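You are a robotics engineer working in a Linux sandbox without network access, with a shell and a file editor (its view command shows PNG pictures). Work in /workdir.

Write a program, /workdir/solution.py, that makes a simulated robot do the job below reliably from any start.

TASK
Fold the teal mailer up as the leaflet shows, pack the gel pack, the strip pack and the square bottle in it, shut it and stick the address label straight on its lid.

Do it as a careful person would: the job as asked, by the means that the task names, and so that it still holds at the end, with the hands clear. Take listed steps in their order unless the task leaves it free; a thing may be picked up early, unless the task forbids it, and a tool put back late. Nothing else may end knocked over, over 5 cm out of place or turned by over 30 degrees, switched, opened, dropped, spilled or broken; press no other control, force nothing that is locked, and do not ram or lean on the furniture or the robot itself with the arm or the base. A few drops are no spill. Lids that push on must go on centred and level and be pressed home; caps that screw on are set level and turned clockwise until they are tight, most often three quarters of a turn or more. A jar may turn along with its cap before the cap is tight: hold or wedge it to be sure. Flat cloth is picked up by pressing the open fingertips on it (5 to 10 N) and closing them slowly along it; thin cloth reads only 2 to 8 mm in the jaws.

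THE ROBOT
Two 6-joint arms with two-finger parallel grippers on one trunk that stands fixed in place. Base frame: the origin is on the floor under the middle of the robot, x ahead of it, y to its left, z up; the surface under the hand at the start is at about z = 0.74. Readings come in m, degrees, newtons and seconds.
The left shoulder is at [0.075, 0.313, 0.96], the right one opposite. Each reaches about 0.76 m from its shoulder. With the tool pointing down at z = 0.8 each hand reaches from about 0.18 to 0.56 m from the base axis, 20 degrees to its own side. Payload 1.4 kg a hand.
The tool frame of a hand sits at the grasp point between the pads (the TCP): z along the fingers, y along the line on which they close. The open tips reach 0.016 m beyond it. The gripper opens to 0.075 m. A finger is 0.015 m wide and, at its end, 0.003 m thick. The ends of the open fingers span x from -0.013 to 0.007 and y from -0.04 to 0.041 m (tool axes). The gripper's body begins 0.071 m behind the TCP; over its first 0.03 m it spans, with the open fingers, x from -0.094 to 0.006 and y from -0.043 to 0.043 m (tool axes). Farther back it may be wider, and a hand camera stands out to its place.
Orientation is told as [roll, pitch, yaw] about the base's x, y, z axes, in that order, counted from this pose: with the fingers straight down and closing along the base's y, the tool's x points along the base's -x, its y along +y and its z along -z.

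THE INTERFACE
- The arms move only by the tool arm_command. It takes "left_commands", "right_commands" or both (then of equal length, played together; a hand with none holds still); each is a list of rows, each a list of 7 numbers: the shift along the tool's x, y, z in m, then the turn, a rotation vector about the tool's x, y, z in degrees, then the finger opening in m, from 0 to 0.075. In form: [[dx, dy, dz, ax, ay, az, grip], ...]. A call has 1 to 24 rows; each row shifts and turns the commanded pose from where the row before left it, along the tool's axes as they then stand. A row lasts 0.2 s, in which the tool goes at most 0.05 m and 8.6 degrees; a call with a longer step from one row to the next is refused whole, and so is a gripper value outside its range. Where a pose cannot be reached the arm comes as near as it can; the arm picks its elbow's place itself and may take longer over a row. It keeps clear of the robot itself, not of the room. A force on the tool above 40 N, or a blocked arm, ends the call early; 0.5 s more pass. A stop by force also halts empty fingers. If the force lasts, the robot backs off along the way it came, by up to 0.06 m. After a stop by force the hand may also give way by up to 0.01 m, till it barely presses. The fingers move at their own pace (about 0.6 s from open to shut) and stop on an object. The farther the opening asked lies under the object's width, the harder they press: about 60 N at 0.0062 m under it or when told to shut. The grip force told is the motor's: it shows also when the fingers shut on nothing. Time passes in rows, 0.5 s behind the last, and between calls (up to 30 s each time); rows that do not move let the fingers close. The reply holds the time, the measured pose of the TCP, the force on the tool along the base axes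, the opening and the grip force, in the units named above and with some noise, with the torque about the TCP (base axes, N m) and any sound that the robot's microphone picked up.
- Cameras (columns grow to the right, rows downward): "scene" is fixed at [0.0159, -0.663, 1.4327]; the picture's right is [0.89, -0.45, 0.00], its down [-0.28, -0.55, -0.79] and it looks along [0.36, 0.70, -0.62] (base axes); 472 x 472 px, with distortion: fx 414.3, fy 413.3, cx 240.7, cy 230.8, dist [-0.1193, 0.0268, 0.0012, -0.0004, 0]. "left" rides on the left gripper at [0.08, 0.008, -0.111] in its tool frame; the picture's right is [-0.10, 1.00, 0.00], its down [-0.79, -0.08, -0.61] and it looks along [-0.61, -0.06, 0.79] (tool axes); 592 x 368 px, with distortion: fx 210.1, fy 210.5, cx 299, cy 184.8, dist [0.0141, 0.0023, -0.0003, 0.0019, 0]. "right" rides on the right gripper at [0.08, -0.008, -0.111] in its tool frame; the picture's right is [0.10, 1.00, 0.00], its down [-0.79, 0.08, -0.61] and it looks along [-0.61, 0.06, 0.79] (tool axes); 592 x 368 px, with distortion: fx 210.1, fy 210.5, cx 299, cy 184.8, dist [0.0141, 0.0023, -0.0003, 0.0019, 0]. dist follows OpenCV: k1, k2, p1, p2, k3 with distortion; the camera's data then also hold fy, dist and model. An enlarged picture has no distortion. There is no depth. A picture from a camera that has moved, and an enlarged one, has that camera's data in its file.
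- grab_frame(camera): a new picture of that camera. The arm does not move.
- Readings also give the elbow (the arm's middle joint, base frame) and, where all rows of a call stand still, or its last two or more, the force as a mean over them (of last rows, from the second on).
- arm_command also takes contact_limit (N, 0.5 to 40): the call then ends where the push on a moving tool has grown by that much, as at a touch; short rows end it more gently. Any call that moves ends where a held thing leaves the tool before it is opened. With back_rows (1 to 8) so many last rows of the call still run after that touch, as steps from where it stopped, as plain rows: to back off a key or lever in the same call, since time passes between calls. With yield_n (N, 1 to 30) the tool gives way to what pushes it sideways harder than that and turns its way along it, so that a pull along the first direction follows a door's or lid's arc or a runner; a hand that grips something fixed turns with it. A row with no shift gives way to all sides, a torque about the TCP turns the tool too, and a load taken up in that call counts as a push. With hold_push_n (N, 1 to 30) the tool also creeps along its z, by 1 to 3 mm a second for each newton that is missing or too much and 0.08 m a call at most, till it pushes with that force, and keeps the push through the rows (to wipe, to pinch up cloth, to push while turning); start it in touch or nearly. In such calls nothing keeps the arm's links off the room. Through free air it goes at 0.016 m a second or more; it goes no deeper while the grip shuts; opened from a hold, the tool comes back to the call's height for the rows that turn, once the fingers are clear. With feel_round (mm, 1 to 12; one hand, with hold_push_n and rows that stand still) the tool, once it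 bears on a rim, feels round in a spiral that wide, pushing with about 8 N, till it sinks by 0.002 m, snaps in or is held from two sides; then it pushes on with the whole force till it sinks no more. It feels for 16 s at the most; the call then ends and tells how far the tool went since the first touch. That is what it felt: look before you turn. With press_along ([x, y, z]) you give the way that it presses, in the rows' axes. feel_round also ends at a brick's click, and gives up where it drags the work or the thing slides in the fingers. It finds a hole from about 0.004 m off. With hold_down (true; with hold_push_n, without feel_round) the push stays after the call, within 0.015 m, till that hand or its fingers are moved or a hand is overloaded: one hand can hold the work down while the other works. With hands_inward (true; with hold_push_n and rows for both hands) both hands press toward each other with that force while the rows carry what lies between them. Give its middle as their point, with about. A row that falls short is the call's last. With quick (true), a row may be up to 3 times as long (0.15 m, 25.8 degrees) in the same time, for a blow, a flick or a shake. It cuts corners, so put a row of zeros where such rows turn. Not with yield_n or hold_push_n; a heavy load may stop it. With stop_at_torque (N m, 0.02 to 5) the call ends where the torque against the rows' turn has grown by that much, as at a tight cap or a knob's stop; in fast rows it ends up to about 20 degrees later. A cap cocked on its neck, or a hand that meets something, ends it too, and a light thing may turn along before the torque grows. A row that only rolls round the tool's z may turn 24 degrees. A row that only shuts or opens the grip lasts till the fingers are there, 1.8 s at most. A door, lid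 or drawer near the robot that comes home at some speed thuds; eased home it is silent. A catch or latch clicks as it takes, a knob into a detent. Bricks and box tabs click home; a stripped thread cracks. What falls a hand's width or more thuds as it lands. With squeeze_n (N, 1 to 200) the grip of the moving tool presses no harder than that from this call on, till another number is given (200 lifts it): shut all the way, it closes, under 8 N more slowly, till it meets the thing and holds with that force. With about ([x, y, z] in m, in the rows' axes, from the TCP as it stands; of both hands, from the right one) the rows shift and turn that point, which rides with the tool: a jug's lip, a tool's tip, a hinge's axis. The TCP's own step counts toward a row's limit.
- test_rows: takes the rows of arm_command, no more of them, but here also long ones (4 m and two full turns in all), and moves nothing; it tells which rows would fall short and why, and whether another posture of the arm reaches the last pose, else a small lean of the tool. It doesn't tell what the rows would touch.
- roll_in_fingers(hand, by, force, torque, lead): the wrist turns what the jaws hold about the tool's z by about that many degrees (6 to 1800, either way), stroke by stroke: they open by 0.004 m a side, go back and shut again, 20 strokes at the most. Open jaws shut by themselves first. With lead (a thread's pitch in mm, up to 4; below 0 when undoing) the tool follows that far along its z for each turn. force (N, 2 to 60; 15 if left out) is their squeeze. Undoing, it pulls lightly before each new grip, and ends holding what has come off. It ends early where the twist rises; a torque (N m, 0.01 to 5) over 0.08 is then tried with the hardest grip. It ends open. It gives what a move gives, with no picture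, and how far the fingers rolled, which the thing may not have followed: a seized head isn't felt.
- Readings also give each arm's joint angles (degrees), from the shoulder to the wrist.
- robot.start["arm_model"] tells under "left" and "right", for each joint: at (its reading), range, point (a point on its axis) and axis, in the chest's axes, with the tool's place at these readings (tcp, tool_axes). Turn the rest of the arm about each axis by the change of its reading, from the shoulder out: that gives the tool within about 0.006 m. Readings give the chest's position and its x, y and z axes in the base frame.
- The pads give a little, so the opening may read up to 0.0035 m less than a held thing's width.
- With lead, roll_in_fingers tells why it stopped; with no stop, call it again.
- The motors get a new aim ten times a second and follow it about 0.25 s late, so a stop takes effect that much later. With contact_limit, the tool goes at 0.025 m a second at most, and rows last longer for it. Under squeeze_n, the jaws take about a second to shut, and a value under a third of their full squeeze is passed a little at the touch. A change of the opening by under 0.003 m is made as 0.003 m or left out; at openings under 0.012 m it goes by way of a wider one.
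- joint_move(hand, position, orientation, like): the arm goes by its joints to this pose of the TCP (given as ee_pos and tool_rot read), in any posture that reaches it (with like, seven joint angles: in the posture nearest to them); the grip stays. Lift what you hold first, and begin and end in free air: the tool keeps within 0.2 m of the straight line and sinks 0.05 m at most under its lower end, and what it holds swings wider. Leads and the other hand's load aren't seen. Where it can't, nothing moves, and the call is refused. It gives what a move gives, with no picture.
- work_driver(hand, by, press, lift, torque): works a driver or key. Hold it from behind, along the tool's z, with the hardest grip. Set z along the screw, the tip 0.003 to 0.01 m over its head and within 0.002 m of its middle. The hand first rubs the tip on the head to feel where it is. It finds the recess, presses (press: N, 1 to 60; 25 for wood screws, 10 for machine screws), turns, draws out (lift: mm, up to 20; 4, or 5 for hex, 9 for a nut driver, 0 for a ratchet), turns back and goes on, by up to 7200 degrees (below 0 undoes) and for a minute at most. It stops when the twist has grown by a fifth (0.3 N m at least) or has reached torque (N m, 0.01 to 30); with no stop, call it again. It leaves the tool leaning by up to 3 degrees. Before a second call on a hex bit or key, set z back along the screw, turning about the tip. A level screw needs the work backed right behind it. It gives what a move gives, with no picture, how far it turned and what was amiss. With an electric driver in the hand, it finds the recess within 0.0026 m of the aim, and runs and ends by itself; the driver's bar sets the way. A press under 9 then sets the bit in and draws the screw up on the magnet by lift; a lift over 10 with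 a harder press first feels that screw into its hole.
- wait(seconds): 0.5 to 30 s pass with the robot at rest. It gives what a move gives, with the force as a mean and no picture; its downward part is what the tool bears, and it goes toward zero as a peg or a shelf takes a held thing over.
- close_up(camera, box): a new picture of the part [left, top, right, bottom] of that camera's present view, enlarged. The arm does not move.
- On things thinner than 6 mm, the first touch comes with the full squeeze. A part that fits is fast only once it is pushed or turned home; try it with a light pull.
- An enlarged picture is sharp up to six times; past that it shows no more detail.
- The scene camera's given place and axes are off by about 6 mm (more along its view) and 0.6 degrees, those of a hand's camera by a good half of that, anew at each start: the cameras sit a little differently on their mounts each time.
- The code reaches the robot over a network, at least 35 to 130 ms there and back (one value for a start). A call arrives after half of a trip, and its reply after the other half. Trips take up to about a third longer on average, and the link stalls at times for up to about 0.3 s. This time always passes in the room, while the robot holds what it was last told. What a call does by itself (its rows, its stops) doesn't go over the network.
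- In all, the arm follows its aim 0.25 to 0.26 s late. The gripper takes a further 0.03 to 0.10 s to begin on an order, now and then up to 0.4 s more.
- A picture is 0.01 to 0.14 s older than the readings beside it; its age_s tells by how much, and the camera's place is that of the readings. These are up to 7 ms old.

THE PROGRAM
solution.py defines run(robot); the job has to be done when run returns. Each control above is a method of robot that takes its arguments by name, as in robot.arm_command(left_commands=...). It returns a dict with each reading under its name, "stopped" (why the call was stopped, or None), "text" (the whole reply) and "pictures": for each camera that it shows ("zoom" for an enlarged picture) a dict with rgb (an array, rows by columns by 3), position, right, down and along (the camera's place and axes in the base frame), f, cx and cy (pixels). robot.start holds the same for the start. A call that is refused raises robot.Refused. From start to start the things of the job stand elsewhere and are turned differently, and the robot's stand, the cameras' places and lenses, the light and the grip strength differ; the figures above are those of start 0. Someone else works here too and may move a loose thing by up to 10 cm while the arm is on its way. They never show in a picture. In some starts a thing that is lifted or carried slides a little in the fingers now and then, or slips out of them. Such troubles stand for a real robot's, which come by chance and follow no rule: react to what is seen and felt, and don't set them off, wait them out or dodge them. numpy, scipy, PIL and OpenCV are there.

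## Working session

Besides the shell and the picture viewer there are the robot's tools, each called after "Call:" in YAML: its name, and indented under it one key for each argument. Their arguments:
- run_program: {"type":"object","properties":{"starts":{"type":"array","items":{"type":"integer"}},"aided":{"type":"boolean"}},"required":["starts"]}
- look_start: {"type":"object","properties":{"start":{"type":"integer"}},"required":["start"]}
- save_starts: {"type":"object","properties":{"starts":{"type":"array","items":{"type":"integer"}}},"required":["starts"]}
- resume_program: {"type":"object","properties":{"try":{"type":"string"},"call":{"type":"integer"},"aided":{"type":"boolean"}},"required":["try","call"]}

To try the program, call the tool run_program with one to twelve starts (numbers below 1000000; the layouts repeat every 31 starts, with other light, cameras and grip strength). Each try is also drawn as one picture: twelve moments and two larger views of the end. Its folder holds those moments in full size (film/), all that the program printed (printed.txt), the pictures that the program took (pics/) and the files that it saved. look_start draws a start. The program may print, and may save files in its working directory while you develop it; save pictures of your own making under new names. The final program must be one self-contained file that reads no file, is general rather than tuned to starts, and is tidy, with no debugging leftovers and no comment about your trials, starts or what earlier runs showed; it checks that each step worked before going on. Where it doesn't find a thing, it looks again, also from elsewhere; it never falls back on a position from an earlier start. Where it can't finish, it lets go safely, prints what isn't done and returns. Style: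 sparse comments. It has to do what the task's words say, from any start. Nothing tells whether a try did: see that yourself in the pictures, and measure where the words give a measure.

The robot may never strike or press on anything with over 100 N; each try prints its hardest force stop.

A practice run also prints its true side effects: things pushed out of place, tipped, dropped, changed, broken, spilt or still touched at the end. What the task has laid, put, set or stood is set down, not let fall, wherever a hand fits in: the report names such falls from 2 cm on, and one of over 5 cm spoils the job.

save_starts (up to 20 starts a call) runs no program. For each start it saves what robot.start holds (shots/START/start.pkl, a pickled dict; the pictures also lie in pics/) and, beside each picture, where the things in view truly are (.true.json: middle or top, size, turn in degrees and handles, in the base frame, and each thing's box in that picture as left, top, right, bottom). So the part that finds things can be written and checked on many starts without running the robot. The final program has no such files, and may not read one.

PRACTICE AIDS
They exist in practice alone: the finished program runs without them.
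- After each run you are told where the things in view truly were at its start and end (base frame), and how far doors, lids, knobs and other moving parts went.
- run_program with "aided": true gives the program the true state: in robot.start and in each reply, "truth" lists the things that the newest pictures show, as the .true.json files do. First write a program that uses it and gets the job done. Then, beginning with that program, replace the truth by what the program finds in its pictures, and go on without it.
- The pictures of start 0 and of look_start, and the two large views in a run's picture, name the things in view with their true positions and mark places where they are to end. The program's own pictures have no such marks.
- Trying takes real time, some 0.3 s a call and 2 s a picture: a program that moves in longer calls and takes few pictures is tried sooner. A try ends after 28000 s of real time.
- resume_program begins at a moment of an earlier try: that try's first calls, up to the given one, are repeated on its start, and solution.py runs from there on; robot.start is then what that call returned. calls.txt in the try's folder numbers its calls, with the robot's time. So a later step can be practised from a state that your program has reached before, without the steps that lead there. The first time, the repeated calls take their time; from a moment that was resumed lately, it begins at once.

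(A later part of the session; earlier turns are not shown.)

```bash
cd /workdir; wc -l src/*.py; cat src/j_label.py
```

```text
    93 src/a_geom.py
   225 src/b_arm.py
    75 src/c_model.py
   122 src/c_room.py
   300 src/d_sight.py
   167 src/d_things.py
   256 src/e_job.py
   639 src/f_fold.py
   183 src/g_lid.py
   279 src/h_pack.py
   422 src/j_label.py
  2761 total


# ---------------------------------------------------------------- the label
# Its frame: y runs from the edge that stands off the feeder to the top of the text.

LABEL_PLACE = flat(20, 0, 0, 58.5)
LABEL_CORNERS = np.array([(46, -46, 0), (46, 46, 0), (-46, 46, 0), (-46, -46, 0)], float)
DIAGONAL, ACROSS = unit((-1, 1, 0)), unit((1, 1, 0))
SHUT_BOX = np.vstack([block((-99.8, 99.8), (-55.5, 55.5), (0,)), block((-99.8, 99.8), (-52.5, 55.5), (59.5,))])


def along_outline(corners, count=14):
    return np.vstack([np.linspace(a, b, count + 2)[1:-1] for a, b in zip(corners, np.roll(corners, -1, 0))])


def filled(mask):
    """The largest part of a mask, without its holes."""
    out = np.zeros(mask.shape, 'u1')
    contours = cv2.findContours(mask.astype('u1'), cv2.RETR_EXTERNAL, cv2.CHAIN_APPROX_NONE)[0]
    return cv2.drawContours(out, sorted(contours, key=cv2.contourArea)[-1:], -1, 1, -1)


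def label_pixels(shot, expected):
    """The bright patch at and round the place where the label is expected."""
    core, near = (np.zeros(shot.light.shape, 'u1') for _ in range(2))
    for mask, scale in ((core, 0.7), (near, 1.7)):
        corners = apply(expected, LABEL_CORNERS * scale)
        cv2.fillConvexPoly(mask, np.clip(shot.project(corners), -2000, 2000).astype('i4'), 1)
    white = shot.kinds['white'] & (shot.masked < 0.5)
    if (white & (core > 0)).sum() < 0.1 * core.sum() + 1:
        return core * 0
    bright = cv2.blur(shot.light, (3, 3)) > 0.8 * np.percentile(shot.light[white & (core > 0)], 70)
    patch = shot.kinds['white'] & morph(morph(bright, cv2.MORPH_OPEN, 2), cv2.MORPH_CLOSE, 17) & (near > 0)
    count, parts = cv2.connectedComponents(morph(patch, cv2.MORPH_OPEN, 13).astype('u1'))
    return filled(parts == 1 + np.bincount(parts[core > 0], minlength=count + 1)[1:].argmax())


def fit_outline(views, outline, spread, least_shown=0.5):
    """Values that lay an outline on the masks' borders in the views (shot, mask, hidden), and the share that agrees."""
    fields = [cv2.blur(cv2.distanceTransform(1 - mask, cv2.DIST_L2, 5) - cv2.distanceTransform(mask, cv2.DIST_L2, 5), (3, 3))
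              for _, mask, _ in views]

    def misses(u):
        points = outline(u * spread)
        return np.concatenate([sample(field, shot.project(points)) * apply(inv(shot.T), points)[:, 2] / shot.picture['f']
                               for (shot, _, _), field in zip(views, fields)])

    u = np.zeros(len(spread))
    for reach in (16, 12, 8, 6, 4, 3, 2, 1.5, 1.5):
        shown = np.concatenate([shot.within(uv) & (sample(hidden, uv) < 0.5)
                                for shot, _, hidden in views for uv in [shot.project(outline(u * spread))]])
        r, J = misses(u), slopes(misses, u)
        w = shown / (1 + (r / reach) ** 2) ** 2 / reach ** 2
        u = u - np.linalg.solve(np.eye(len(u)) + J.T @ (J * w[:, None]), u + J.T @ (w * r))
    return u * spread, (abs(misses(u))[shown] < 2).sum() / max(shown.sum(), least_shown * len(shown))


def drooping(points, along, across):
    """Points of the label where it hangs from its first corner."""
    return points - Z * (along * (points @ DIAGONAL / 130 + 0.5) ** 2 + across * (points @ ACROSS / 65) ** 2)[:, None]


class Corner:
    """A pinch on the right corner of the label's free edge."""
    AT, SLOPE = vec(33, -31, 0), 27

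    def __init__(self, flip, slant, bend):
        self.bend = bend
        self.ahead = vec(-sin(slant), cos(slant), 0)
        self.local = pose(self.AT, np.c_[np.cross(flip * Z, self.ahead), flip * Z, self.ahead])

    def lifting(self, label, bend, shift, twist=0, pull=0, grip=0):
        """The corner bent up, twisted in its own plane, and moved along and off the label."""
        T = label @ pose((0, *shift)) @ about(self.AT + Y * 16, X * -bend) @ about(self.AT, Z * -twist) @ self.local
        return Aim(T, grip, Z * pull, touch=(LABEL,))

    def reaching(self, label, back):
        """The open fingers level with the label's free edge."""
        aim = self.lifting(label, self.bend, (-16 * (1 - cos(self.bend)), -16 * sin(self.bend) + 3), grip=28)
        aim.T = shifted(aim.T, label[:3, :3] @ self.ahead * -back)
        return aim

    def prising(self, label, twist, pull):
        """The twist makes the glue let go from the side edge on, under a pull too light to tip the feeder."""
        return [self.lifting(label, 55, shift, twist * turned, pull * pulled) for shift, turned, pulled in (
            ((0, 0), 0.4, 0.75), ((2, 4), 1, 1), ((6, 14), 1, 0.5), ((10, 25), 0.7, 0), ((18, 38), 0.3, 0))]

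    def leaving(self, label):
        return [self.lifting(label, bend, shift) for bend, shift in ((55, (25, 50)), (48, (30, 85)), (40, (25, 120)))]

    def over(self, lid, height):
        """The held label's pose, with the pinch this high over its place and the drooping top edge level."""
        return shifted(lid, Z * height) @ about(self.AT, X * -self.SLOPE) @ about(self.AT, Y * 5)


class Labeller(Packer):
    # Over the lid: the left fingertips' x, y and height, and the hand's yaw and lean.
    VIEWS = (20, 0, 170, 90, 22), (-90, 10, 150, 70, 25)
    LAID = 9

    def on_lid(self, x, y, z, yaw, lean, toward=0, press=0):
        return Aim(self.sight.place @ hand((x, y, z), yaw, lean, toward), 0, -Z * press, touch=NAMES)

    def box_in(self, shot):
        """Where the shut mailer stands by one picture, and the share of its outline that agrees."""
        place = self.sight.place
        rim = along_outline(SHUT_BOX[cv2.convexHull(shot.project(apply(place, SHUT_BOX)).astype('f4'), returnPoints=False)[:, 0]])
        hidden = np.maximum(shot.masked, morph(shot.label, cv2.MORPH_DILATE, 9))
        mask = filled(morph(shot.card + shot.label > 0, cv2.MORPH_CLOSE, 13))
        values, share = fit_outline([(shot, mask, hidden)], lambda v: apply(place @ flat(*v), rim), vec(8, 8, 4, 1.5), 0.25)
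        return place @ flat(*values), share

    def watch(self, label):
        """Two pictures of the shut mailer from above; each camera's pose is put right by the mailer's outline."""
        def viewing(*values):
            return [{self.left: self.on_lid(*values)}]

        shots, places = [], []
        for view in self.VIEWS:
            self.travel(self.left, self.plan_scenes(viewing, view, (20, 15, 20, 20, 15))[0][self.left], rest=2)
            shot = self.sight.zoom('left', apply(self.sight.place, np.vstack([SHUT_BOX, SHUT_BOX * (0.8, 1, 2)])), 14)
            self.finder.sort_pixels(shot)
            keep_shots(self, 'watch', [shot])
            shot.label = label_pixels(shot, self.sight.place @ LABEL_PLACE if label is None else label)
            place, share = self.box_in(shot)
            log('box', share, (inv(self.sight.place) @ place)[:3, 3], bearing((inv(self.sight.place) @ place)[:, 0]))
            if share < 0.4:
                return None
            shots.append(shot)
            places.append(place)
        self.sight.expect_place(blend(*places, 0.5), 2)
        for shot, place in zip(shots, places):
            shot.T = self.sight.place @ inv(place) @ shot.T
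        return shots

    def watch_box(self, label=None):
        for _ in range(3):
            shots = self.watch(label)
            if shots:
                return shots
            self.sight.expect_place(self.covering([self.sight.shoot('left'), self.sight.shoot('scene')]), 6)
        raise Failure('the mailer does not look shut')

    def lid_angle(self, shots):
        """The fold of the lid at which its print looks alike from both sides."""
        def likeness(angle):
            points = apply(self.lid_frame(angle), block(np.arange(-92, -25, 0.7), np.arange(135, 210, 0.7), (-HALF,)))
            return np.corrcoef([sample(shot.light, shot.project(points)) for shot in shots])[0, 1]

        return max(range(60, 100), key=likeness)

    def press_lid(self, x, most):
        """Presses on the lid near its front edge, rocking a little, till it is down."""
        arm = self.right

        def pressing(yaw, lean, toward):
            return [{arm: self.on_lid(x, -34, z, yaw, lean, toward, press)} for z, press in ((115, 0), (85, 0), (59.5, 5))]

        above, near, down = (scene[arm] for scene in self.plan_scenes(pressing, (90, 12, 180), (60, 12, 60)))
        self.travel(arm, above, near)
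        self.go(arm, down, speed=30, rest=2)
        for press in np.linspace(7, most, 3):
            if arm.at[2, 3] > TABLE + 62:
                self.go(arm, *[Aim(shifted(down.T, self.way(d)), 0, -Z * press * share) for d, share in (
                    (X * 9, 0.5), (X * -9, 1), (Y * 9, 0.5), (Y * -6, 1), (Y * 0, 1))], speed=40, rest=3)
                snap(self, 'repress', ('left',), arm=arm)
        self.go(arm, down, rest=10)
        self.go(arm, near, above, speed=60)
        self.park(arm)

    def make_sure_shut(self):
        for x, most in ((0, 12), (-45, 15), (45, 18), (0, 22), (None, None)):
            angle = self.lid_angle(self.watch_box())
            log('lid', angle, ang('lid'))
            if angle > 90:
                return
            if x is None or angle < 68:
                raise Failure('the lid does not go down')
            self.park(self.left)
            self.press_lid(x, most)

    def label_in(self, shots, expected, spread):
        """The label's frame and corners as the pictures show them, or None."""
        def frame(v):
            return turned @ about(Corner.AT, v[3:6]) @ pose(v[:3])

        rim, views = along_outline(LABEL_CORNERS), [(shot, shot.label, shot.masked) for shot in shots]
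        for angle in (0, -15, 15, -30, 30):
            turned = expected @ about(Corner.AT, Z * angle)
            values, share = fit_outline(views, lambda v: apply(frame(v), drooping(rim, *v[6:])), spread)
            log('label', angle, share, values)
            if share > 0.55:
                return frame(values), apply(frame(values), drooping(LABEL_CORNERS, *values[6:]))

    def spot_label(self):
        arm = self.right
        for _ in range(5):
            old = self.places[LABEL]
            out = old[:2, 3] - (60, -300)
            lean = np.interp(np.linalg.norm(out), (420, 560), (8, 24))
            self.travel(arm, Aim(in_reach(arm, hand(old[:3, 3] + Z * 70, bearing(out), lean), 18), 75), rest=2)
            shots = [self.glance(arm)]
            keep_shots(self, 'feeder', shots)
            if not self.find(LABEL, shots, old):
                self.seek(LABEL)
            elif np.linalg.norm((self.places[LABEL] - old)[:3, 3]) < 30:
                return self.places[LABEL]
        raise Failure('the label is not to be seen')

    def nudged(self, angle):
        return self.sight.place @ about(X * -140, Z * angle)

    def nudge(self, angle):
        """The open fingers push the shut mailer by its front edge, away from the robot and round to the left."""
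        arm = self.left
        aims = [Aim(self.nudged(a) @ hand((15, y, z), 90), 75) for a, y, z in (
            (0, -90, 90), (0, -90, 44), *((a, -71, 44) for a in np.linspace(0, angle, 5)), (angle, -88, 44), (angle, -95, 95))]
        self.travel(arm, aims[0])
        self.go(arm, *aims[1:], speed=35)
        self.sight.expect_place(self.nudged(angle), 8)
        self.watch_box()
        log('nudged', angle, err(self))
        self.park(arm)

    def pull_label(self, corner, label):
        arm = self.right
        self.travel(arm, corner.reaching(label, 45), rest=2)
        self.go(arm, corner.reaching(label, 0), speed=60, rest=2)
        snap(self, 'reached', ('right',), arm=arm)
        for twist, pull in ((15, 4), (20, 6), (20, 9)):
            self.go(arm, corner.lifting(label, corner.bend, (0, -3)), speed=40, rest=3)
            self.go(arm, *corner.prising(label, twist, pull), speed=25, spin=20, rest=2)
            log('prised', twist, arm.force, arm.lag, SPY.truth.get('label feeder'))
            if arm.force[2] < 6.5:
                self.go(arm, *corner.leaving(label), speed=35, rest=2)
                snap(self, 'peeled', ('right',), arm=arm)
                return
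        self.go(arm, corner.lifting(label, corner.bend, (0, -3)), speed=40)
        self.let_go(arm, 28)
        raise Failure('the label does not come off its feeder')

    def peel_label(self):
        arm, label = self.right, self.spot_label()

        def labelling(flip, slant, bend, angle=0):
            corner = Corner(flip, slant, bend)
            laid = corner.over(self.nudged(abs(angle)) @ LABEL_PLACE, self.LAID) @ corner.local
            return [{arm: aim} for aim in (corner.reaching(label, 45), corner.reaching(label, 0), corner.prising(label, 15, 4)[1],
                                           corner.leaving(label)[-1], Aim(shifted(laid, Z * 80), 0), Aim(laid, 0, touch=NAMES),
                                           Aim(backed(laid, 35), 12, touch=NAMES))]

        for bearable in (0, 0.3):
            *stance, angle = self.plan(labelling, (5, 32, 1), (32, 12, 27), SIGNS[1], strict=False)
            if abs(angle) < 3 or np.square(self.wants(labelling(*stance))).sum() < bearable:
                break
            self.nudge(min(abs(angle) + 4, 27))
            label = self.spot_label()
        corner = Corner(*self.plan(labelling, (5, 32), (32, 12), SIGNS[1]))
        self.pull_label(corner, label)
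        hover = corner.over(self.sight.place @ LABEL_PLACE, 75) @ corner.local
        self.go(arm, *joint_line(arm, arm.goal, shifted(hover, Z * 45)), hover, speed=100, rest=2)
        return corner

    def held_label(self, corner):
        held = self.right.at @ inv(corner.local)
        return self.label_in(self.watch_box(held @ about(Corner.AT, ACROSS * -12)), held, vec(8, 8, 5, 10, 10, 10, 15, 8))

    def lay_label(self, corner):
        """Brings the label's top edge over its place, sets it down there and lowers the rest; False if none is held."""
        arm, seen = self.right, self.held_label(corner)
        for _ in range(2):
            # The pinch can hold a fold in the label. It springs out as the fingers ease, while the glue keeps it on them.
            if seen is None or seen[1][1:3, 2].mean() > arm.at[2, 3] - 38:
                self.go(arm, Aim(arm.goal, 5), rest=3)
                self.go(arm, Aim(arm.goal, 0), rest=3)
                seen = self.held_label(corner)
        if seen is None:
            return False
        for left in range(5, -1, -1):
            (frame, corners), lid = seen, self.sight.place @ LABEL_PLACE
            edge, pivot = corners[1:3].mean(0), apply(lid, Y * 46)
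            level = self.way(Y) * np.degrees(unit(corners[1] - corners[2])[2])
            # Lying flat, the label will be turned as its frame is twisted about the upright.
            *_, z, w = Rotation.from_matrix(lid[:3, :3].T @ turn(level) @ frame[:3, :3]).as_quat()
            twist = level + Z * (1.8 - wrap(2 * bearing((w, z))))
            start, pinch = pose(pivot - edge) @ about(edge, twist) @ arm.at, apply(inv(frame), arm.at[:3, 3])
            log('hover', apply(inv(lid), corners).ravel(), self.sight.place[:3, :3].T @ twist, pinch, label_truth(self))
            if not left or np.linalg.norm((pivot - edge)[:2]) < 2.5 and np.linalg.norm(twist) < 1.5 and edge[2] < pivot[2] + 18:
                break
            self.go(arm, shifted(start, Z * 11), speed=40, rest=2)
            seen = self.held_label(corner)
            if seen is None:
                break
        save(self, 'hover')
        self.go(arm, shifted(start, Z * 6), start, speed=15, rest=1)
        snap(self, 'touch', ('left',), arm=arm); log(label_truth(self))
        ends = [(x, np.hypot(46 - y, z), bearing((46 - y, z)))
                for x, y, z in (apply(inv(lid), start[:3, 3]), (pinch[0] - 0.7, pinch[1] + 1, self.LAID))]
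        self.go(arm, *[pose(apply(lid, (x, 46 - r * cos(a), r * sin(a))), start) for x, r, a in np.linspace(*ends, 7)],
                speed=20, rest=2)
        snap(self, 'laid', ('left',), arm=arm); log(label_truth(self))
        return True

    def label_miss(self, give):
        """How the label's top edge lies from where it belongs, or None; the label may stand off the lid by some give."""
        shots = self.watch_box()
        place = self.sight.place @ LABEL_PLACE
        seen = self.label_in(shots, place, vec(7, 7, give, give, give, 5, 1, 1))
        if seen:
            right, left = apply(inv(place), seen[1][1:3])
            log('miss', (right + left) / 2 - Y * 46, bearing(right - left), label_truth(self))
            return flat(*(right + left)[:2] / 2, bearing(right - left), 0) @ pose(Y * -46)

    def straighten_label(self):
        """Slides the pinched label, which lies but loosely on the lid, till it is in its place."""
        arm, start, last = self.right, self.right.goal, np.inf
        for _ in range(3):
            miss = self.label_miss(3)
            size = np.inf if miss is None else np.linalg.norm(apply(miss, LABEL_CORNERS) - LABEL_CORNERS, axis=1).max()
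            if size > 0.85 * last:
                self.go(arm, start, speed=15, spin=5, rest=2)
            if size < 5 or size >= 0.85 * last:
                return
            place, start, last = self.sight.place @ LABEL_PLACE, arm.goal, size
            self.go(arm, place @ inv(place @ miss) @ start, speed=15, spin=5, rest=2)

    def release_label(self):
        arm, helper = self.right, self.left

        def pinning(x, y, *stance):
            return [{helper: self.on_lid(x, y, z, *stance, press)} for z, press in ((95, 0), (66, 0), (58.5, 7))]

        above, near, pinned = (scene[helper] for scene in self.plan_scenes(pinning, (10, 8, 55, 22, 15), (14, 20, 50, 15, 50)))
        self.travel(helper, above, near)
        self.go(helper, pinned.T, pinned, speed=25, rest=1)
        self.go(arm, Aim(shifted(arm.goal, Z * 4), 12), rest=3)
        snap(self, 'open', ('left',), arm=arm)
        self.go(arm, backed(arm.goal, 35), speed=40)
        snap(self, 'out', ('left',), arm=arm); log(label_truth(self))
        self.go(arm, shifted(arm.goal, Z * 50))
        self.go(helper, pinned.T, above, speed=60)

    def smooth_label(self):
        """One hand holds the mailer down while the other strokes the label, from its middle outward."""
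        arm, holder = self.right, self.left

        def stroke(x, y, yaw, lean):
            return self.on_lid(x, y, 58.5, yaw, lean, yaw + 90, 4)

        def stroking(yaw, lean, *holding):
            held = self.on_lid(-68, 0, 58.5, *holding, 11)
            return [{holder: held, arm: stroke(x, y, yaw, lean)} for x, y in ((-20, 0), (60, 38), (60, -38))]

        stance = self.plan(stroking, (90, 15, 70, 28, 0), (20, 12, 40, 12, 40))
        held = stroking(*stance)[0][holder]
        self.travel(holder, Aim(shifted(held.T, Z * 35), 0), shifted(held.T, Z * 8))
        self.go(holder, held.T, held, speed=30)
        middle = stroke(20, 0, *stance[:2]).T
        self.travel(arm, Aim(shifted(middle, Z * 35), 0))
        for s in (1, -1):
            self.go(arm, shifted(middle, Z * 8), middle, speed=50)
            lanes = [(20 + 40 * x * (-1) ** k, s * 12.5 * k) for k in range(4) for x in (1, -1)]
            self.go(arm, *[stroke(x, y, *stance[:2]) for x, y in [(20, 0)] + lanes], speed=50)
            snap(self, 'wiped', ('left',), arm=arm); log(label_truth(self))
            self.go(arm, arm.goal, shifted(arm.goal, Z * 25), speed=60)
        self.go(holder, held.T, shifted(held.T, Z * 35), speed=60)
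        self.park(arm)

    def stick_label(self):
        for _ in range(3):
            if self.lay_label(self.peel_label()):
                break
            self.park(self.right)
        else:
            raise Failure('the label does not come off its feeder')
        self.straighten_label()
        self.release_label()
        self.smooth_label()
        miss = self.label_miss(1)
        self.park(self.left)
        if miss is None:
            raise Failure('the label is not to be seen on the lid')
        offset, skew = np.linalg.norm(miss[:2, 3]), bearing(miss[:, 0])
        log('done', miss[:2, 3], skew, label_truth(self))
        if abs(skew) > 4 or offset > 8:
            raise Failure(f'the label sits {offset:.0f} mm and {abs(skew):.0f} degrees off its place')


# ---------------------------------------------------------------- the job

class Job(Labeller):
    def stand_down(self):
        """Sets down what is carried, opens both hands and draws them back."""
        if self.carried:
            with suppress(Failure, self.robot.Refused):
                self.put_back(*self.carried)
        for arm in (self.left, self.right):
            with suppress(Failure, self.robot.Refused):
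                self.go(arm, Aim(arm.at), Aim(arm.at, min(75, max(36, arm.width + 10))), rest=2, squeeze_n=200)
        for arm in (self.left, self.right):
            with suppress(Failure, self.robot.Refused):
                self.go(arm, in_reach(arm, backed(arm.goal, 70)), speed=80)
                self.park(arm)

    def work(self):
        steps = [('find the things', self.survey), ('make room', self.make_room), ('fold the front wall', self.fold_front),
                 ('fold the back wall', self.fold_back), ('fold the side walls', self.fold_sides), ('pack', self.fill),
                 ('fold the lid in', self.close), ('see that it is shut', self.make_sure_shut),
                 ('stick the label straight', self.stick_label)]
        for k, (_, step) in enumerate(steps):
            try:
                step()
                save(self, step.__name__)
            except (Failure, self.robot.Refused) as trouble:
                log(traceback.format_exc())
                print(f'Stopped: {trouble}. Not done: {", ".join(name for name, _ in steps[k:])}.')
                return self.stand_down()
        print('The mailer is folded, packed, shut and labelled.')


def run(robot):
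    Job(robot).work()
```

```bash
cd /workdir; ls runs/144_start1017 | head -100; tail -60 runs/144_start1017/log.txt | cut -c1-260
```

```text
calls.txt
film
film.png
log.txt
pics
printed.txt
s123_over.jpg
s152_held.jpg
s160_over.jpg
s218_lifted.jpg
s226_under.jpg
s244_rolled.jpg
s269_taken.jpg
s316_lifted.jpg
s321_under.jpg
s336_rolled.jpg
s441_taken.jpg
s462_wing16.jpg
s466_wing30.jpg
s469_wing50.jpg
s471_squeezed.jpg
s480_wing16.jpg
s486_wing30.jpg
s489_wing50.jpg
s491_squeezed.jpg
s495_wing.jpg
s497_ajar.jpg
s504_flap16.jpg
s511_flap25.jpg
s515_flap35.jpg
s517_flap40.jpg
s520_corner.jpg
s523_wing.jpg
s525_lid25.jpg
s527_lid31.jpg
s529_lid38.jpg
s531_lid45.jpg
s533_lid51.jpg
s535_lid56.jpg
s537_lid61.jpg
s539_lid65.jpg
s541_down69.jpg
s543_down72.jpg
s545_down81.jpg
s547_down90.jpg
s549_down90.jpg
s552_free.jpg
s553_free.jpg
s565_reached.jpg
s569_peeled.jpg
shots_030_survey.pkl
shots_183_ear.pkl
shots_197_ear.pkl
shots_289_ear.pkl
shots_303_ear.pkl
shots_383_over.pkl
shots_389_inside.pkl
shots_405_over.pkl
shots_411_inside.pkl
shots_426_over.pkl
shots_432_inside.pkl
shots_557_watch.pkl
shots_559_watch.pkl
shots_562_feeder.pkl
shots_573_watch.pkl
shots_575_watch.pkl
shots_579_watch.pkl
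shots_581_watch.pkl
shots_584_watch.pkl
shots_586_watch.pkl
shots_589_watch.pkl
shots_593_watch.pkl
shots_597_watch.pkl
solution.py
state_close.pkl
state_ears-1.pkl
state_ears1.pkl
state_fill.pkl
state_fold_back.pkl
state_fold_front.pkl
state_fold_sides.pkl
state_make_room.pkl
state_make_sure_shut.pkl
state_right.pkl
state_square.pkl
state_survey.pkl
state_tray.pkl
state_tucked.pkl
state_wings.pkl
[547] down90 [0.382, -0.007, 0.741] -93.0 t0 front=89 flap=88 lid=91 feR=90 wR=103 tR=86 iR=93 oR=90 beR=90 back=91 | r at [ 23.1 -48.5  59.6] goal [ 20.9 -54.5  62. ] F [-0.9 -1.6 -6.6] w 74.8
[549] down90 [0.382, -0.007, 0.741] -93.0 t0 front=89 flap=88 lid=91 feR=90 wR=103 tR=86 iR=93 oR=90 beR=90 back=91 | r at [ 23.5 -48.6  59.2] goal [ 20.9 -54.5  62. ] F [-0.4 -1.9 -7.5] w 74.8
[553] free [0.382, -0.007, 0.741] -93.0 t0 lid=91 front=89 flap=88 tR=86 tL=94 wR=103 feR=90 iR=93 oR=90 oL=90 | r at [ 20.5 -56.6 121. ] goal [ 20.9 -54.5 122. ] F [ 0.1 -0.4  2.9] w 74.5
[555] SAVED close
[555] plan viewing [ 20.   0. 170.  90.  22.] [ 29. 205. 205.  50.  50.  50.] 0.0 
[557] box 0.79 [ 4.6  7.2 -1.4] 0.8
[557] plan viewing [-90.  10. 150.  70.  25.] [ 33. 183. 198.  50.  50.  50.] 0.0 
[559] box 0.65 [ 4.8  9.5 -1.6] 1.42
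[559] lid 96 91
[559] SAVED make_sure_shut
[562] find address label 0.74 at [ 623.8 -502.4   75. ] off [10.8  0.6] 0.6
[562] plan labelling [ -1. -13.  32.   1.] [ 6. 59. 25. 50. 41. 40.] 0.0 
[562] plan labelling [ -1. -13.  32.] [ 6. 59. 24. 50. 41. 38.] 0.0 
[565] reached [0.382, -0.007, 0.741] -93.0 t0 tL=94 wL=103 oL=90 iL=86 beL=90 feL=90 lid=91 back=91 flap=88 | r at [524.1 230.   81. ] goal [525.7 229.6  78. ] F [ 2.6  7.  -4.9] w 28.1
[567] prised 15 [-0.4  0.3  0.3] 1.59 {'name': 'label feeder', 'centre': [0.649, -0.496, 0.777], 'size': [0.12, 0.118, 0.075], 'yaw': -80.0, 'tilt': 0, 'foot_top_z': [0.74, 0.815]}
[569] peeled [0.382, -0.007, 0.741] -93.0 t0 tL=94 wL=103 oL=90 iL=86 beL=90 feL=90 lid=91 back=91 flap=88 front=89 | r at [519.3 257.8 201. ] goal [519.4 257.7 205.3] F [-0.4 -0.9  1.5] w 0.3
[571] plan viewing [ 20.   0. 170.  90.  22.] [ 28. 205. 213.  50.  50.  25.] 0.0 
[573] box 0.71 [-0.6 -4.7 -0.1] -0.33
[573] plan viewing [-90.  10. 150.  70.  25.] [ 33. 183. 202.  50.  50.  37.] 0.0 
[575] box 0.61 [-0.5  0.8 -0.9] 0.32
[575] label 0 0.4 [-1.2 -2.6  2.2  1.  -6.6 -1.   9.7 -1.1]
[575] label -15 0.29 [-1.5 -7.5 -1.3  6.2 -1.3  6.7 -1.4  4.5]
[575] label 15 0.21 [ 2.5 -6.8 -0.8  3.5 -5.1 -4.2 -1.6 -2.4]
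[575] label -30 0.19 [ -2.6 -10.8  -1.1   3.5   2.4   6.2   1.2   2.6]
[575] label 30 0.19 [ 6.2 -7.6  0.7  8.9 -1.2  0.6 -0.2  0.8]
[577] plan viewing [ 20.   0. 170.  90.  22.] [ 28. 205. 211.  50.  50.  24.] 0.0 
[579] box 1.0 [ 0.1 -2.3 -1.3] -0.19
[579] plan viewing [-90.  10. 150.  70.  25.] [ 33. 183. 200.  50.  50.  37.] 0.0 
[581] box 0.63 [ 0.7  2.1 -2.1] 0.32
[581] label 0 0.56 [  0.8  -2.5   2.8 -17.6   2.3  -2.5  24.7   0.3]
[581] hover [ 47.5 -41.7  86.1  47.9  18.6  16.3 -45.6  14.8  10.8 -44.6 -37.2  88.8] [-0.   3.4  4.2] [ 32.2 -28.5  -2.6] TRUE label [0.367, -0.023, 0.852] -86.0 t57 [0.81, 0.895] lid [0.382, -0.007, 0.797] None 91.3 box [0.382, -0.007, 0.741] -93.0
[582] plan viewing [ 28.   3. 177. 101.  14.] [ 16. 214. 216.  50.  50.  19.] 0.0 
[584] box 0.62 [-1.3 -2.6 -0.5] -0.28
[584] plan viewing [-90.  10. 150.  70.  25.] [ 33. 183. 200.  50.  50.  47.] 0.0 
[586] box 0.6 [-0.4  2.2 -2.1] 0.02
[586] label 0 0.6 [ -1.8  -2.6   4.  -18.1   3.5  -0.5  24.9   1.2]
[586] hover [ 54.4  -8.4  79.8  43.1  50.4   9.5 -49.7  38.3  12.5 -37.3 -13.2  89.7] [ 0.  -1.8 -1.1] [ 35.2 -28.4  -3.9] TRUE label [0.396, -0.029, 0.848] -82.0 t58 [0.804, 0.892] lid [0.382, -0.007, 0.797] None 91.3 box [0.382, -0.007, 0.741] -93.0
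[587] plan viewing [ 27.   3. 176.  98.  15.] [ 18. 213. 215.  50.  50.  19.] 0.0 
[589] box 0.38 [ 0.1 -2.7 -0.1] -0.15
[591] plan viewing [ 28.   6. 179.  99.  15.] [ 17. 215. 213.  50.  50.  17.] 0.02 
[593] box 0.29 [-0.3  2.8  0. ] 2.27
[595] plan viewing [ 28.   6. 179.  99.  15.] [ 17. 215. 213.  50.  50.  17.] 0.02 
[597] box 0.29 [-1.3  2.7  0. ] 2.22
[599] Traceback (most recent call last):
  File "solution.py", line 2751, in work
    step()
    ~~~~^^
  File "solution.py", line 2710, in stick_label
    if self.lay_label(self.peel_label()):
       ~~~~~~~~~~~~~~^^^^^^^^^^^^^^^^^^^
  File "solution.py", line 2630, in lay_label
    seen = self.held_label(corner)
  File "solution.py", line 2605, in held_label
    return self.label_in(self.watch_box(held @ about(Corner.AT, ACROSS * -12)), held, vec(8, 8, 5, 10, 10, 10, 15, 8))
                         ~~~~~~~~~~~~~~^^^^^^^^^^^^^^^^^^^^^^^^^^^^^^^^^^^^^^^
  File "solution.py", line 2481, in watch_box
    raise Failure('the mailer does not look shut')
<run_path>.Failure: the mailer does not look shut

[605] real 1410.9 cpu 80.4
```

```bash
cd /workdir; cat dev/lib.py; cat dev/devtools.py | head -150
```

```text
import glob,pickle,sys
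exec(''.join(open(f).read() for f in sorted(glob.glob('/workdir/src/*.py'))))
np.set_printoptions(precision=1,suppress=True,linewidth=200)
def offline(path):
    d=pickle.load(open(path,'rb'));st=pickle.load(open('/workdir/shots/0/start.pkl','rb'))
    job=Job(type('R',(),dict(start=st)))
    vars(job).update({k: Pinch(*v[1:]) if isinstance(v, tuple) and v[:1] == ('Pinch',) else v for k, v in d['job'].items()}); vars(job.left).update(d['left']); vars(job.right).update(d['right'])
    job.sight.mount=d['mount'];job.sight.keep(d['x'],d['P']);return job
def log(*a): print(*[round(float(v),2) if isinstance(v,(float,np.floating)) else v for v in a])
def blank(x=450,y=0,yaw=-90,folds={}):
    job=Job(type('R',(),dict(start=pickle.load(open('/workdir/shots/0/start.pkl','rb')))))
    job.sight.expect_place(flat(x,y,yaw),1)
    for k,v in folds.items(): job.sight.expect(k,v,1)
    for a in (job.left,job.right): a.restart(job.rest_pose(a));a.read=a.wanted;a.grip=0
    return job
def layout(k):
    """A dry job on a layout, from the truth."""
    things,places,edge,place=pickle.load(open('/workdir/dev/maps.pkl','rb'))[k]
    job=blank(*place[:2,3],bearing(place[:,0])); job.things,job.places,job.edge=things,places,edge
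    return job
def load_shots(path):
    d=pickle.load(open(path,'rb')); job=blank(); job.sight.mount=d['mount']; job.sight.keep(d['x'],d['P']); out=[]
    for s in d['shots']:
        shot=Shot(s['camera'],{**s['picture'],'rgb':cv2.imdecode(s['picture']['rgb'],1)},job.body); shot.hands=s['hands']; shot.T=s['T']; out.append(shot)
    return job,out,d['truth']
def paint(shot,*masks):
    im=np.ascontiguousarray(shot.rgb[...,::-1]).astype('u1')
    for m,c in zip(masks,((0,0,255),(0,255,0),(255,0,0),(0,255,255))):
        cv2.drawContours(im,cv2.findContours(np.asarray(m).astype('u1'),cv2.RETR_LIST,cv2.CHAIN_APPROX_NONE)[0],-1,c,1)
    return im
def sheet(ims,cols,scale=1,out='/workdir/pics/m.png'):
    ims=[cv2.resize(i,None,fx=scale,fy=scale,interpolation=cv2.INTER_AREA if scale<1 else cv2.INTER_CUBIC) for i in ims]
    h,w=max(i.shape[0] for i in ims),max(i.shape[1] for i in ims)
    ims=[np.pad(i,((0,h-i.shape[0]),(0,w-i.shape[1]),(0,0))) for i in ims]
    while len(ims)%cols: ims.append(ims[0]*0)
    cv2.imwrite(out,np.vstack([np.hstack(ims[i:i+cols]) for i in range(0,len(ims),cols)]))
def off(*a): return ''
import pickle, time, traceback
np.set_printoptions(precision=1, suppress=True, linewidth=200)
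_LOG = open('log.txt', 'w')
class Spy:
    def __init__(self, robot):
        self.r = robot; self.start = robot.start; self.Refused = robot.Refused; self.n = 0; self.base = 0; self.truth = {}; self.last = robot.start
        self.take(robot.start)
    def take(self, r):
        self.fresh = {t['name']: t for t in r.get('truth', [])}
        self.truth.update(self.fresh)
    def __getattr__(self, name):
        def call(**k):
            self.n += 1
            r = getattr(self.r, name)(**k)
            self.take(r)
            if 'clock' in r: self.last = r
            odd = [l for l in r['text'].split('\n') if not l.startswith(('left_', 'right_', 'chest', 'clock', 'right joints', 'left joints')) and 'times; it has' not in l and 'stops so far' not in l and l.strip()]
            if (odd or r['stopped']) and name not in ('grab_frame',): log('   !', name, (r['stopped'] or '')[:70], [o[:150] for o in odd if not o.startswith('stopped')])
            return r
        return call
SPY = None
def log(*a):
    a = [round(float(v), 2) if isinstance(v, (float, np.floating)) else v for v in a]
    print(f'[{SPY.n}]' if SPY else '', *a, file=_LOG, flush=True)
SHORT = {'teal mailer ' + k: v for k, v in {'front wall': 'front', 'back wall': 'back', 'lid': 'lid', 'tuck flap': 'flap'}.items()}
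for _s, _n in ((1, 'right'), (-1, 'left')):
    for _k, _v in {'front ear': 'front ear', 'back ear': 'back ear', 'lid wing': 'wing', 'outer wall': 'outer', 'wall top': 'top', 'inner wall': 'inner'}.items():
        SHORT[f'teal mailer {_n} {_k}'] = (_v, _s)
def nm(n): return n if isinstance(n, str) else {'front ear': 'fe', 'back ear': 'be', 'wing': 'w', 'outer': 'o', 'top': 't', 'inner': 'i'}[n[0]] + 'LR'[n[1] > 0]
def true_folds(fresh=True): return {SHORT[k]: t['now'] for k, t in (SPY.fresh if fresh else SPY.truth).items() if k in SHORT}
def truth_line():
    m = SPY.truth.get('teal mailer')
    if not m: return ''
    return f"{m['centre']} {m['yaw']} t{m['tilt']} " + ' '.join(f'{nm(k)}={v:.0f}' for k, v in true_folds().items() if abs(v) > .5)
def state(job, arm):
    B = inv(job.sight.place)
    return f"{arm.name[0]} at {apply(B, arm.at[:3, 3])} goal {apply(B, arm.goal[:3, 3])} F {B[:3, :3] @ arm.force} w {arm.width:.1f}"
def snap(job, tag, cams=('scene',), focus=None, arm=None):
    got = {}
    for cam in cams:
        if cam == 'scene':
            c, r = focus or ((0, 40, 40), 170)
            shot = job.sight.zoom('scene', apply(job.sight.place, vec(*c) + r * np.vstack([np.eye(3), -np.eye(3)]) * (1, 1, .6)), 0)
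        else: shot = job.sight.shoot(cam)
        got.update(SPY.fresh)
        im = np.ascontiguousarray(shot.rgb[..., ::-1]).astype('u1')
        if cam != 'scene': im = np.ascontiguousarray(im[::-1, ::-1])
        cv2.imwrite(f's{SPY.n:03d}_{tag}.jpg', im)
    SPY.fresh = got
    log(tag, truth_line(), '|', state(job, arm) if arm else '')
def save(job, tag):
    d = {k: v for k, v in vars(job).items() if k not in ('robot', 'body', 'left', 'right', 'sight', 'cards', 'finder')}
    d = {k: ('Pinch', v.name, v.flip, v.along, v.radius, v.slant) if isinstance(v, Pinch) else v for k, v in d.items()}
    pickle.dump(dict(n=SPY.n + SPY.base, job=d, finder=(job.finder.free, job.finder.tints), left=vars(job.left), right=vars(job.right), x=job.sight.x, P=job.sight.P, mount=job.sight.mount,
                     pictures={c: {**p, 'rgb': np.asarray(p['rgb']).shape} for c, p in SPY.start['pictures'].items()}), open(f'state_{tag}.pkl', 'wb'))
    log('SAVED', tag)
def restore(blob):
    import base64
    r = SPY.wait(seconds=0.5)
    d = min((pickle.loads(base64.b64decode(b)) for b in blob), key=lambda d: sum(np.linalg.norm(Arm(n, r).read[:3, 3] - d[n]['read'][:3, 3]) for n in SIDE))
    SPY.base = d['n']
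    SPY.start = {**r, 'pictures': {c: {**p, 'rgb': np.zeros(p['rgb'], 'u1')} for c, p in d['pictures'].items()}}
    job = Job(SPY)
    vars(job).update({k: Pinch(*v[1:]) if isinstance(v, tuple) and v[:1] == ('Pinch',) else v for k, v in d['job'].items()}); vars(job.left).update(d['left']); vars(job.right).update(d['right'])
    job.finder.free, job.finder.tints = d.get('finder', (True, {}))
    job.sight.mount = d['mount']; job.sight.keep(d['x'], d['P']); job.body.note(r)
    return job
def run(robot):
    global SPY
    SPY = Spy(robot); t0 = time.time()
    try:
        experiment(restore(BLOB) if BLOB else Job(SPY))
    except Exception:
        log(traceback.format_exc()); print('EXC')
    log('real', time.time() - t0, 'cpu', time.process_time())
import os
START = int(os.getcwd().split('start')[-1]) if 'start' in os.getcwd() else 0
def ang(*names): f = true_folds(); return ','.join(f'{f[n]:.0f}' if n in f else '?' for n in names)
def tf(name): return true_folds(False).get(name, 0)
def sync(job, place=True, cam='scene'):
    """take the folds (and the place if it has moved) from the truth"""
    for k, v in true_folds(False).items(): job.sight.expect(k, v, 3)
    m = SPY.truth['teal mailer']; T = flat(m['centre'][0] * 1000, m['centre'][1] * 1000, m['yaw'])
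    d = inv(job.sight.place) @ T
    if np.linalg.norm(d[:2, 3]) > 4 or abs(bearing(d[:, 0])) > 1.6: job.sight.expect_place(T, 3); log('moved', d[:2, 3], bearing(d[:, 0]))
def wrench(job, arm):
    q = inverse(arm.side, arm.read)[0]; given = inverse(arm.side, arm.sent)[0] - q
    tau = (given - FRICTION * arm.slack) * STIFFNESS
    W = np.array([rotvec(forward(arm.side, q + d) @ inv(forward(arm.side, q))) for d in np.eye(6) / 100]) * 100
    s = np.linalg.lstsq(np.c_[levers(arm.side, q), W * 100] / (STIFFNESS * FRICTION)[:, None], tau / (STIFFNESS * FRICTION), rcond=0.02)[0]
    B = job.sight.place[:3, :3].T
    return f"F{B @ s[:3]} M{(B @ s[3:] * 10).round()}cNm ft{(B @ SPY.last[arm.name + '_ft_torque'] * 100).round()} dR{B @ rotvec(arm.goal @ inv(arm.at))} dp{B @ (arm.goal - arm.at)[:3, 3]} w{arm.width:.1f}"
def look(job, cam, spread=6):
    S = job.sight; shot = S.shoot(cam); old = S.place
    for k, v in true_folds(False).items(): S.expect(k, v, 2)
    S.expect_place(S.place, spread); r = S.fit([shot], (14, 10, 6, 4, 3)); d = inv(old) @ S.place
    log('look', cam, r, d[:3, 3], bearing(d[:, 0]))
def true_things(job, edge):
    job.edge = edge
    for n, size in (('gel pack', (90, 48, 17)), ('strip pack', (85, 36, 17)), ('square bottle', (85, 30, 30))):
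        t = SPY.truth.get(n)
        if t: job.things[n] = solid(pose(np.array(t['centre']) * 1000, turn(Z * t['yaw'])), size)
    t = SPY.truth['address label']; T = pose(np.array(t['centre']) * 1000, turn(Z * t['yaw']))
    job.things['feeder'] = solid(T @ pose((0, 25, -37)), (120, 143, 75), 15)
def err(job):
    if 'teal mailer' not in SPY.truth: return ''
    m = SPY.truth['teal mailer']; d = inv(flat(m['centre'][0] * 1000, m['centre'][1] * 1000, m['yaw'])) @ job.sight.place
    f = job.sight.folds
    return f"err {d[:3, 3]} {bearing(d[:, 0]):.1f} " + ' '.join(f'{nm(k)}={v:.0f}({f[k] - v:+.0f})' for k, v in true_folds(False).items() if abs(v) > 3 or abs(f[k] - v) > 3)
def why(job, scenes):
    out = []; R = job.room(scenes); k = 0
    for i, scene in enumerate(scenes):
        parts = job.obstacles({k: v for aim in scene.values() for k, v in aim.folds.items()})
        for arm, aim in scene.items():
            for c in np.nonzero(R[k] < job.ROOM * 0.6)[0]:
                what = ['reach', 'table', 'trunk', 'casing', 'finger', 'arms'][c]
                me = Posture(arm.side, aim.T, aim.grip)
                if c == 3: what += ':' + min((g, nm(n) if n in PANELS else str(n), w) for n, p in parts.items() for g, w in ((hand_gaps(aim.T, aim.grip, p)[0], ''), (me.link_gap(p), '*')))[1]
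                if c == 4: what += ':' + min((hand_gaps(aim.T, aim.grip, p)[1], nm(n) if n in PANELS else str(n)) for n, p in parts.items() if n not in aim.touch)[1]
                if c == 0: what += str(inverse(arm.side, aim.T)[0].round())
                out.append(f'{i}{arm.name[0]}.{what}={R[k, c]:.0f}')
            k += 1
    return ' '.join(out[:8])
def off(name, place):
    t = SPY.truth.get(name)
    if place is None or not t: return ''
    return f"at {place[:3, 3] - Z * TABLE} off {place[:2, 3] - np.array(t['centre'][:2]) * 1000} {wrap(bearing(place[:, 0]) - t['yaw'], 360 if name == LABEL else 180):.1f}"
def keep_shots(job, tag, shots):
    out = [dict(camera=s.camera, picture={**s.picture, 'rgb': cv2.imencode('.png', np.asarray(s.picture['rgb']))[1]}, hands=s.hands, T=s.T) for s in shots]
    pickle.dump(dict(shots=out, truth=dict(SPY.truth), x=job.sight.x, P=job.sight.P, mount=job.sight.mount), open(f'shots_{SPY.n:03d}_{tag}.pkl', 'wb'))
def label_truth(job):
    t, m = SPY.fresh.get('address label'), SPY.truth.get('teal mailer lid')
    if not t: return 'no label'
    b = SPY.truth['teal mailer']
    return f"TRUE label {t['centre']} {t['yaw']} t{t['tilt']} {t['foot_top_z']} lid {m['centre']} {m.get('yaw')} {m['now']} box {b['centre']} {b['yaw']}"
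def tab(job, arm, s, tag):
    job.sight.shoot(arm.name); f = true_folds(False); o, t, i = (f.get((n, s), 0) for n in ('outer', 'top', 'inner'))
    B = inv(job.sight.place); T = sided(s, B @ arm.at)
    log('tab', tag, f'o{o:.1f} t{t:.1f} i{i:.1f} x{98.3 + 58 * cos(o) + 6.7 * cos(o + t) + 57 * cos(o + t + i):.2f}', 'at', T[:3, 3], f'roll {np.degrees(np.arcsin(T[0, 2])):.1f}', 'F', B[:3, :3] @ arm.force * (s, 1, 1), f'w{arm.width:.1f}', 'tilt', SPY.truth['teal mailer']['tilt'], job.body.clicks)
def in_box():
    m = SPY.truth['teal mailer']; B = inv(flat(m['centre'][0] * 1000, m['centre'][1] * 1000, m['yaw']))
    return ' '.join(f"{n[:3]}{apply(B, np.array(t['centre']) * 1000).round()}{wrap(t['yaw'] - m['yaw'], 90):.0f}" for n, t in SPY.fresh.items() if n in SLOTS)
#END
```

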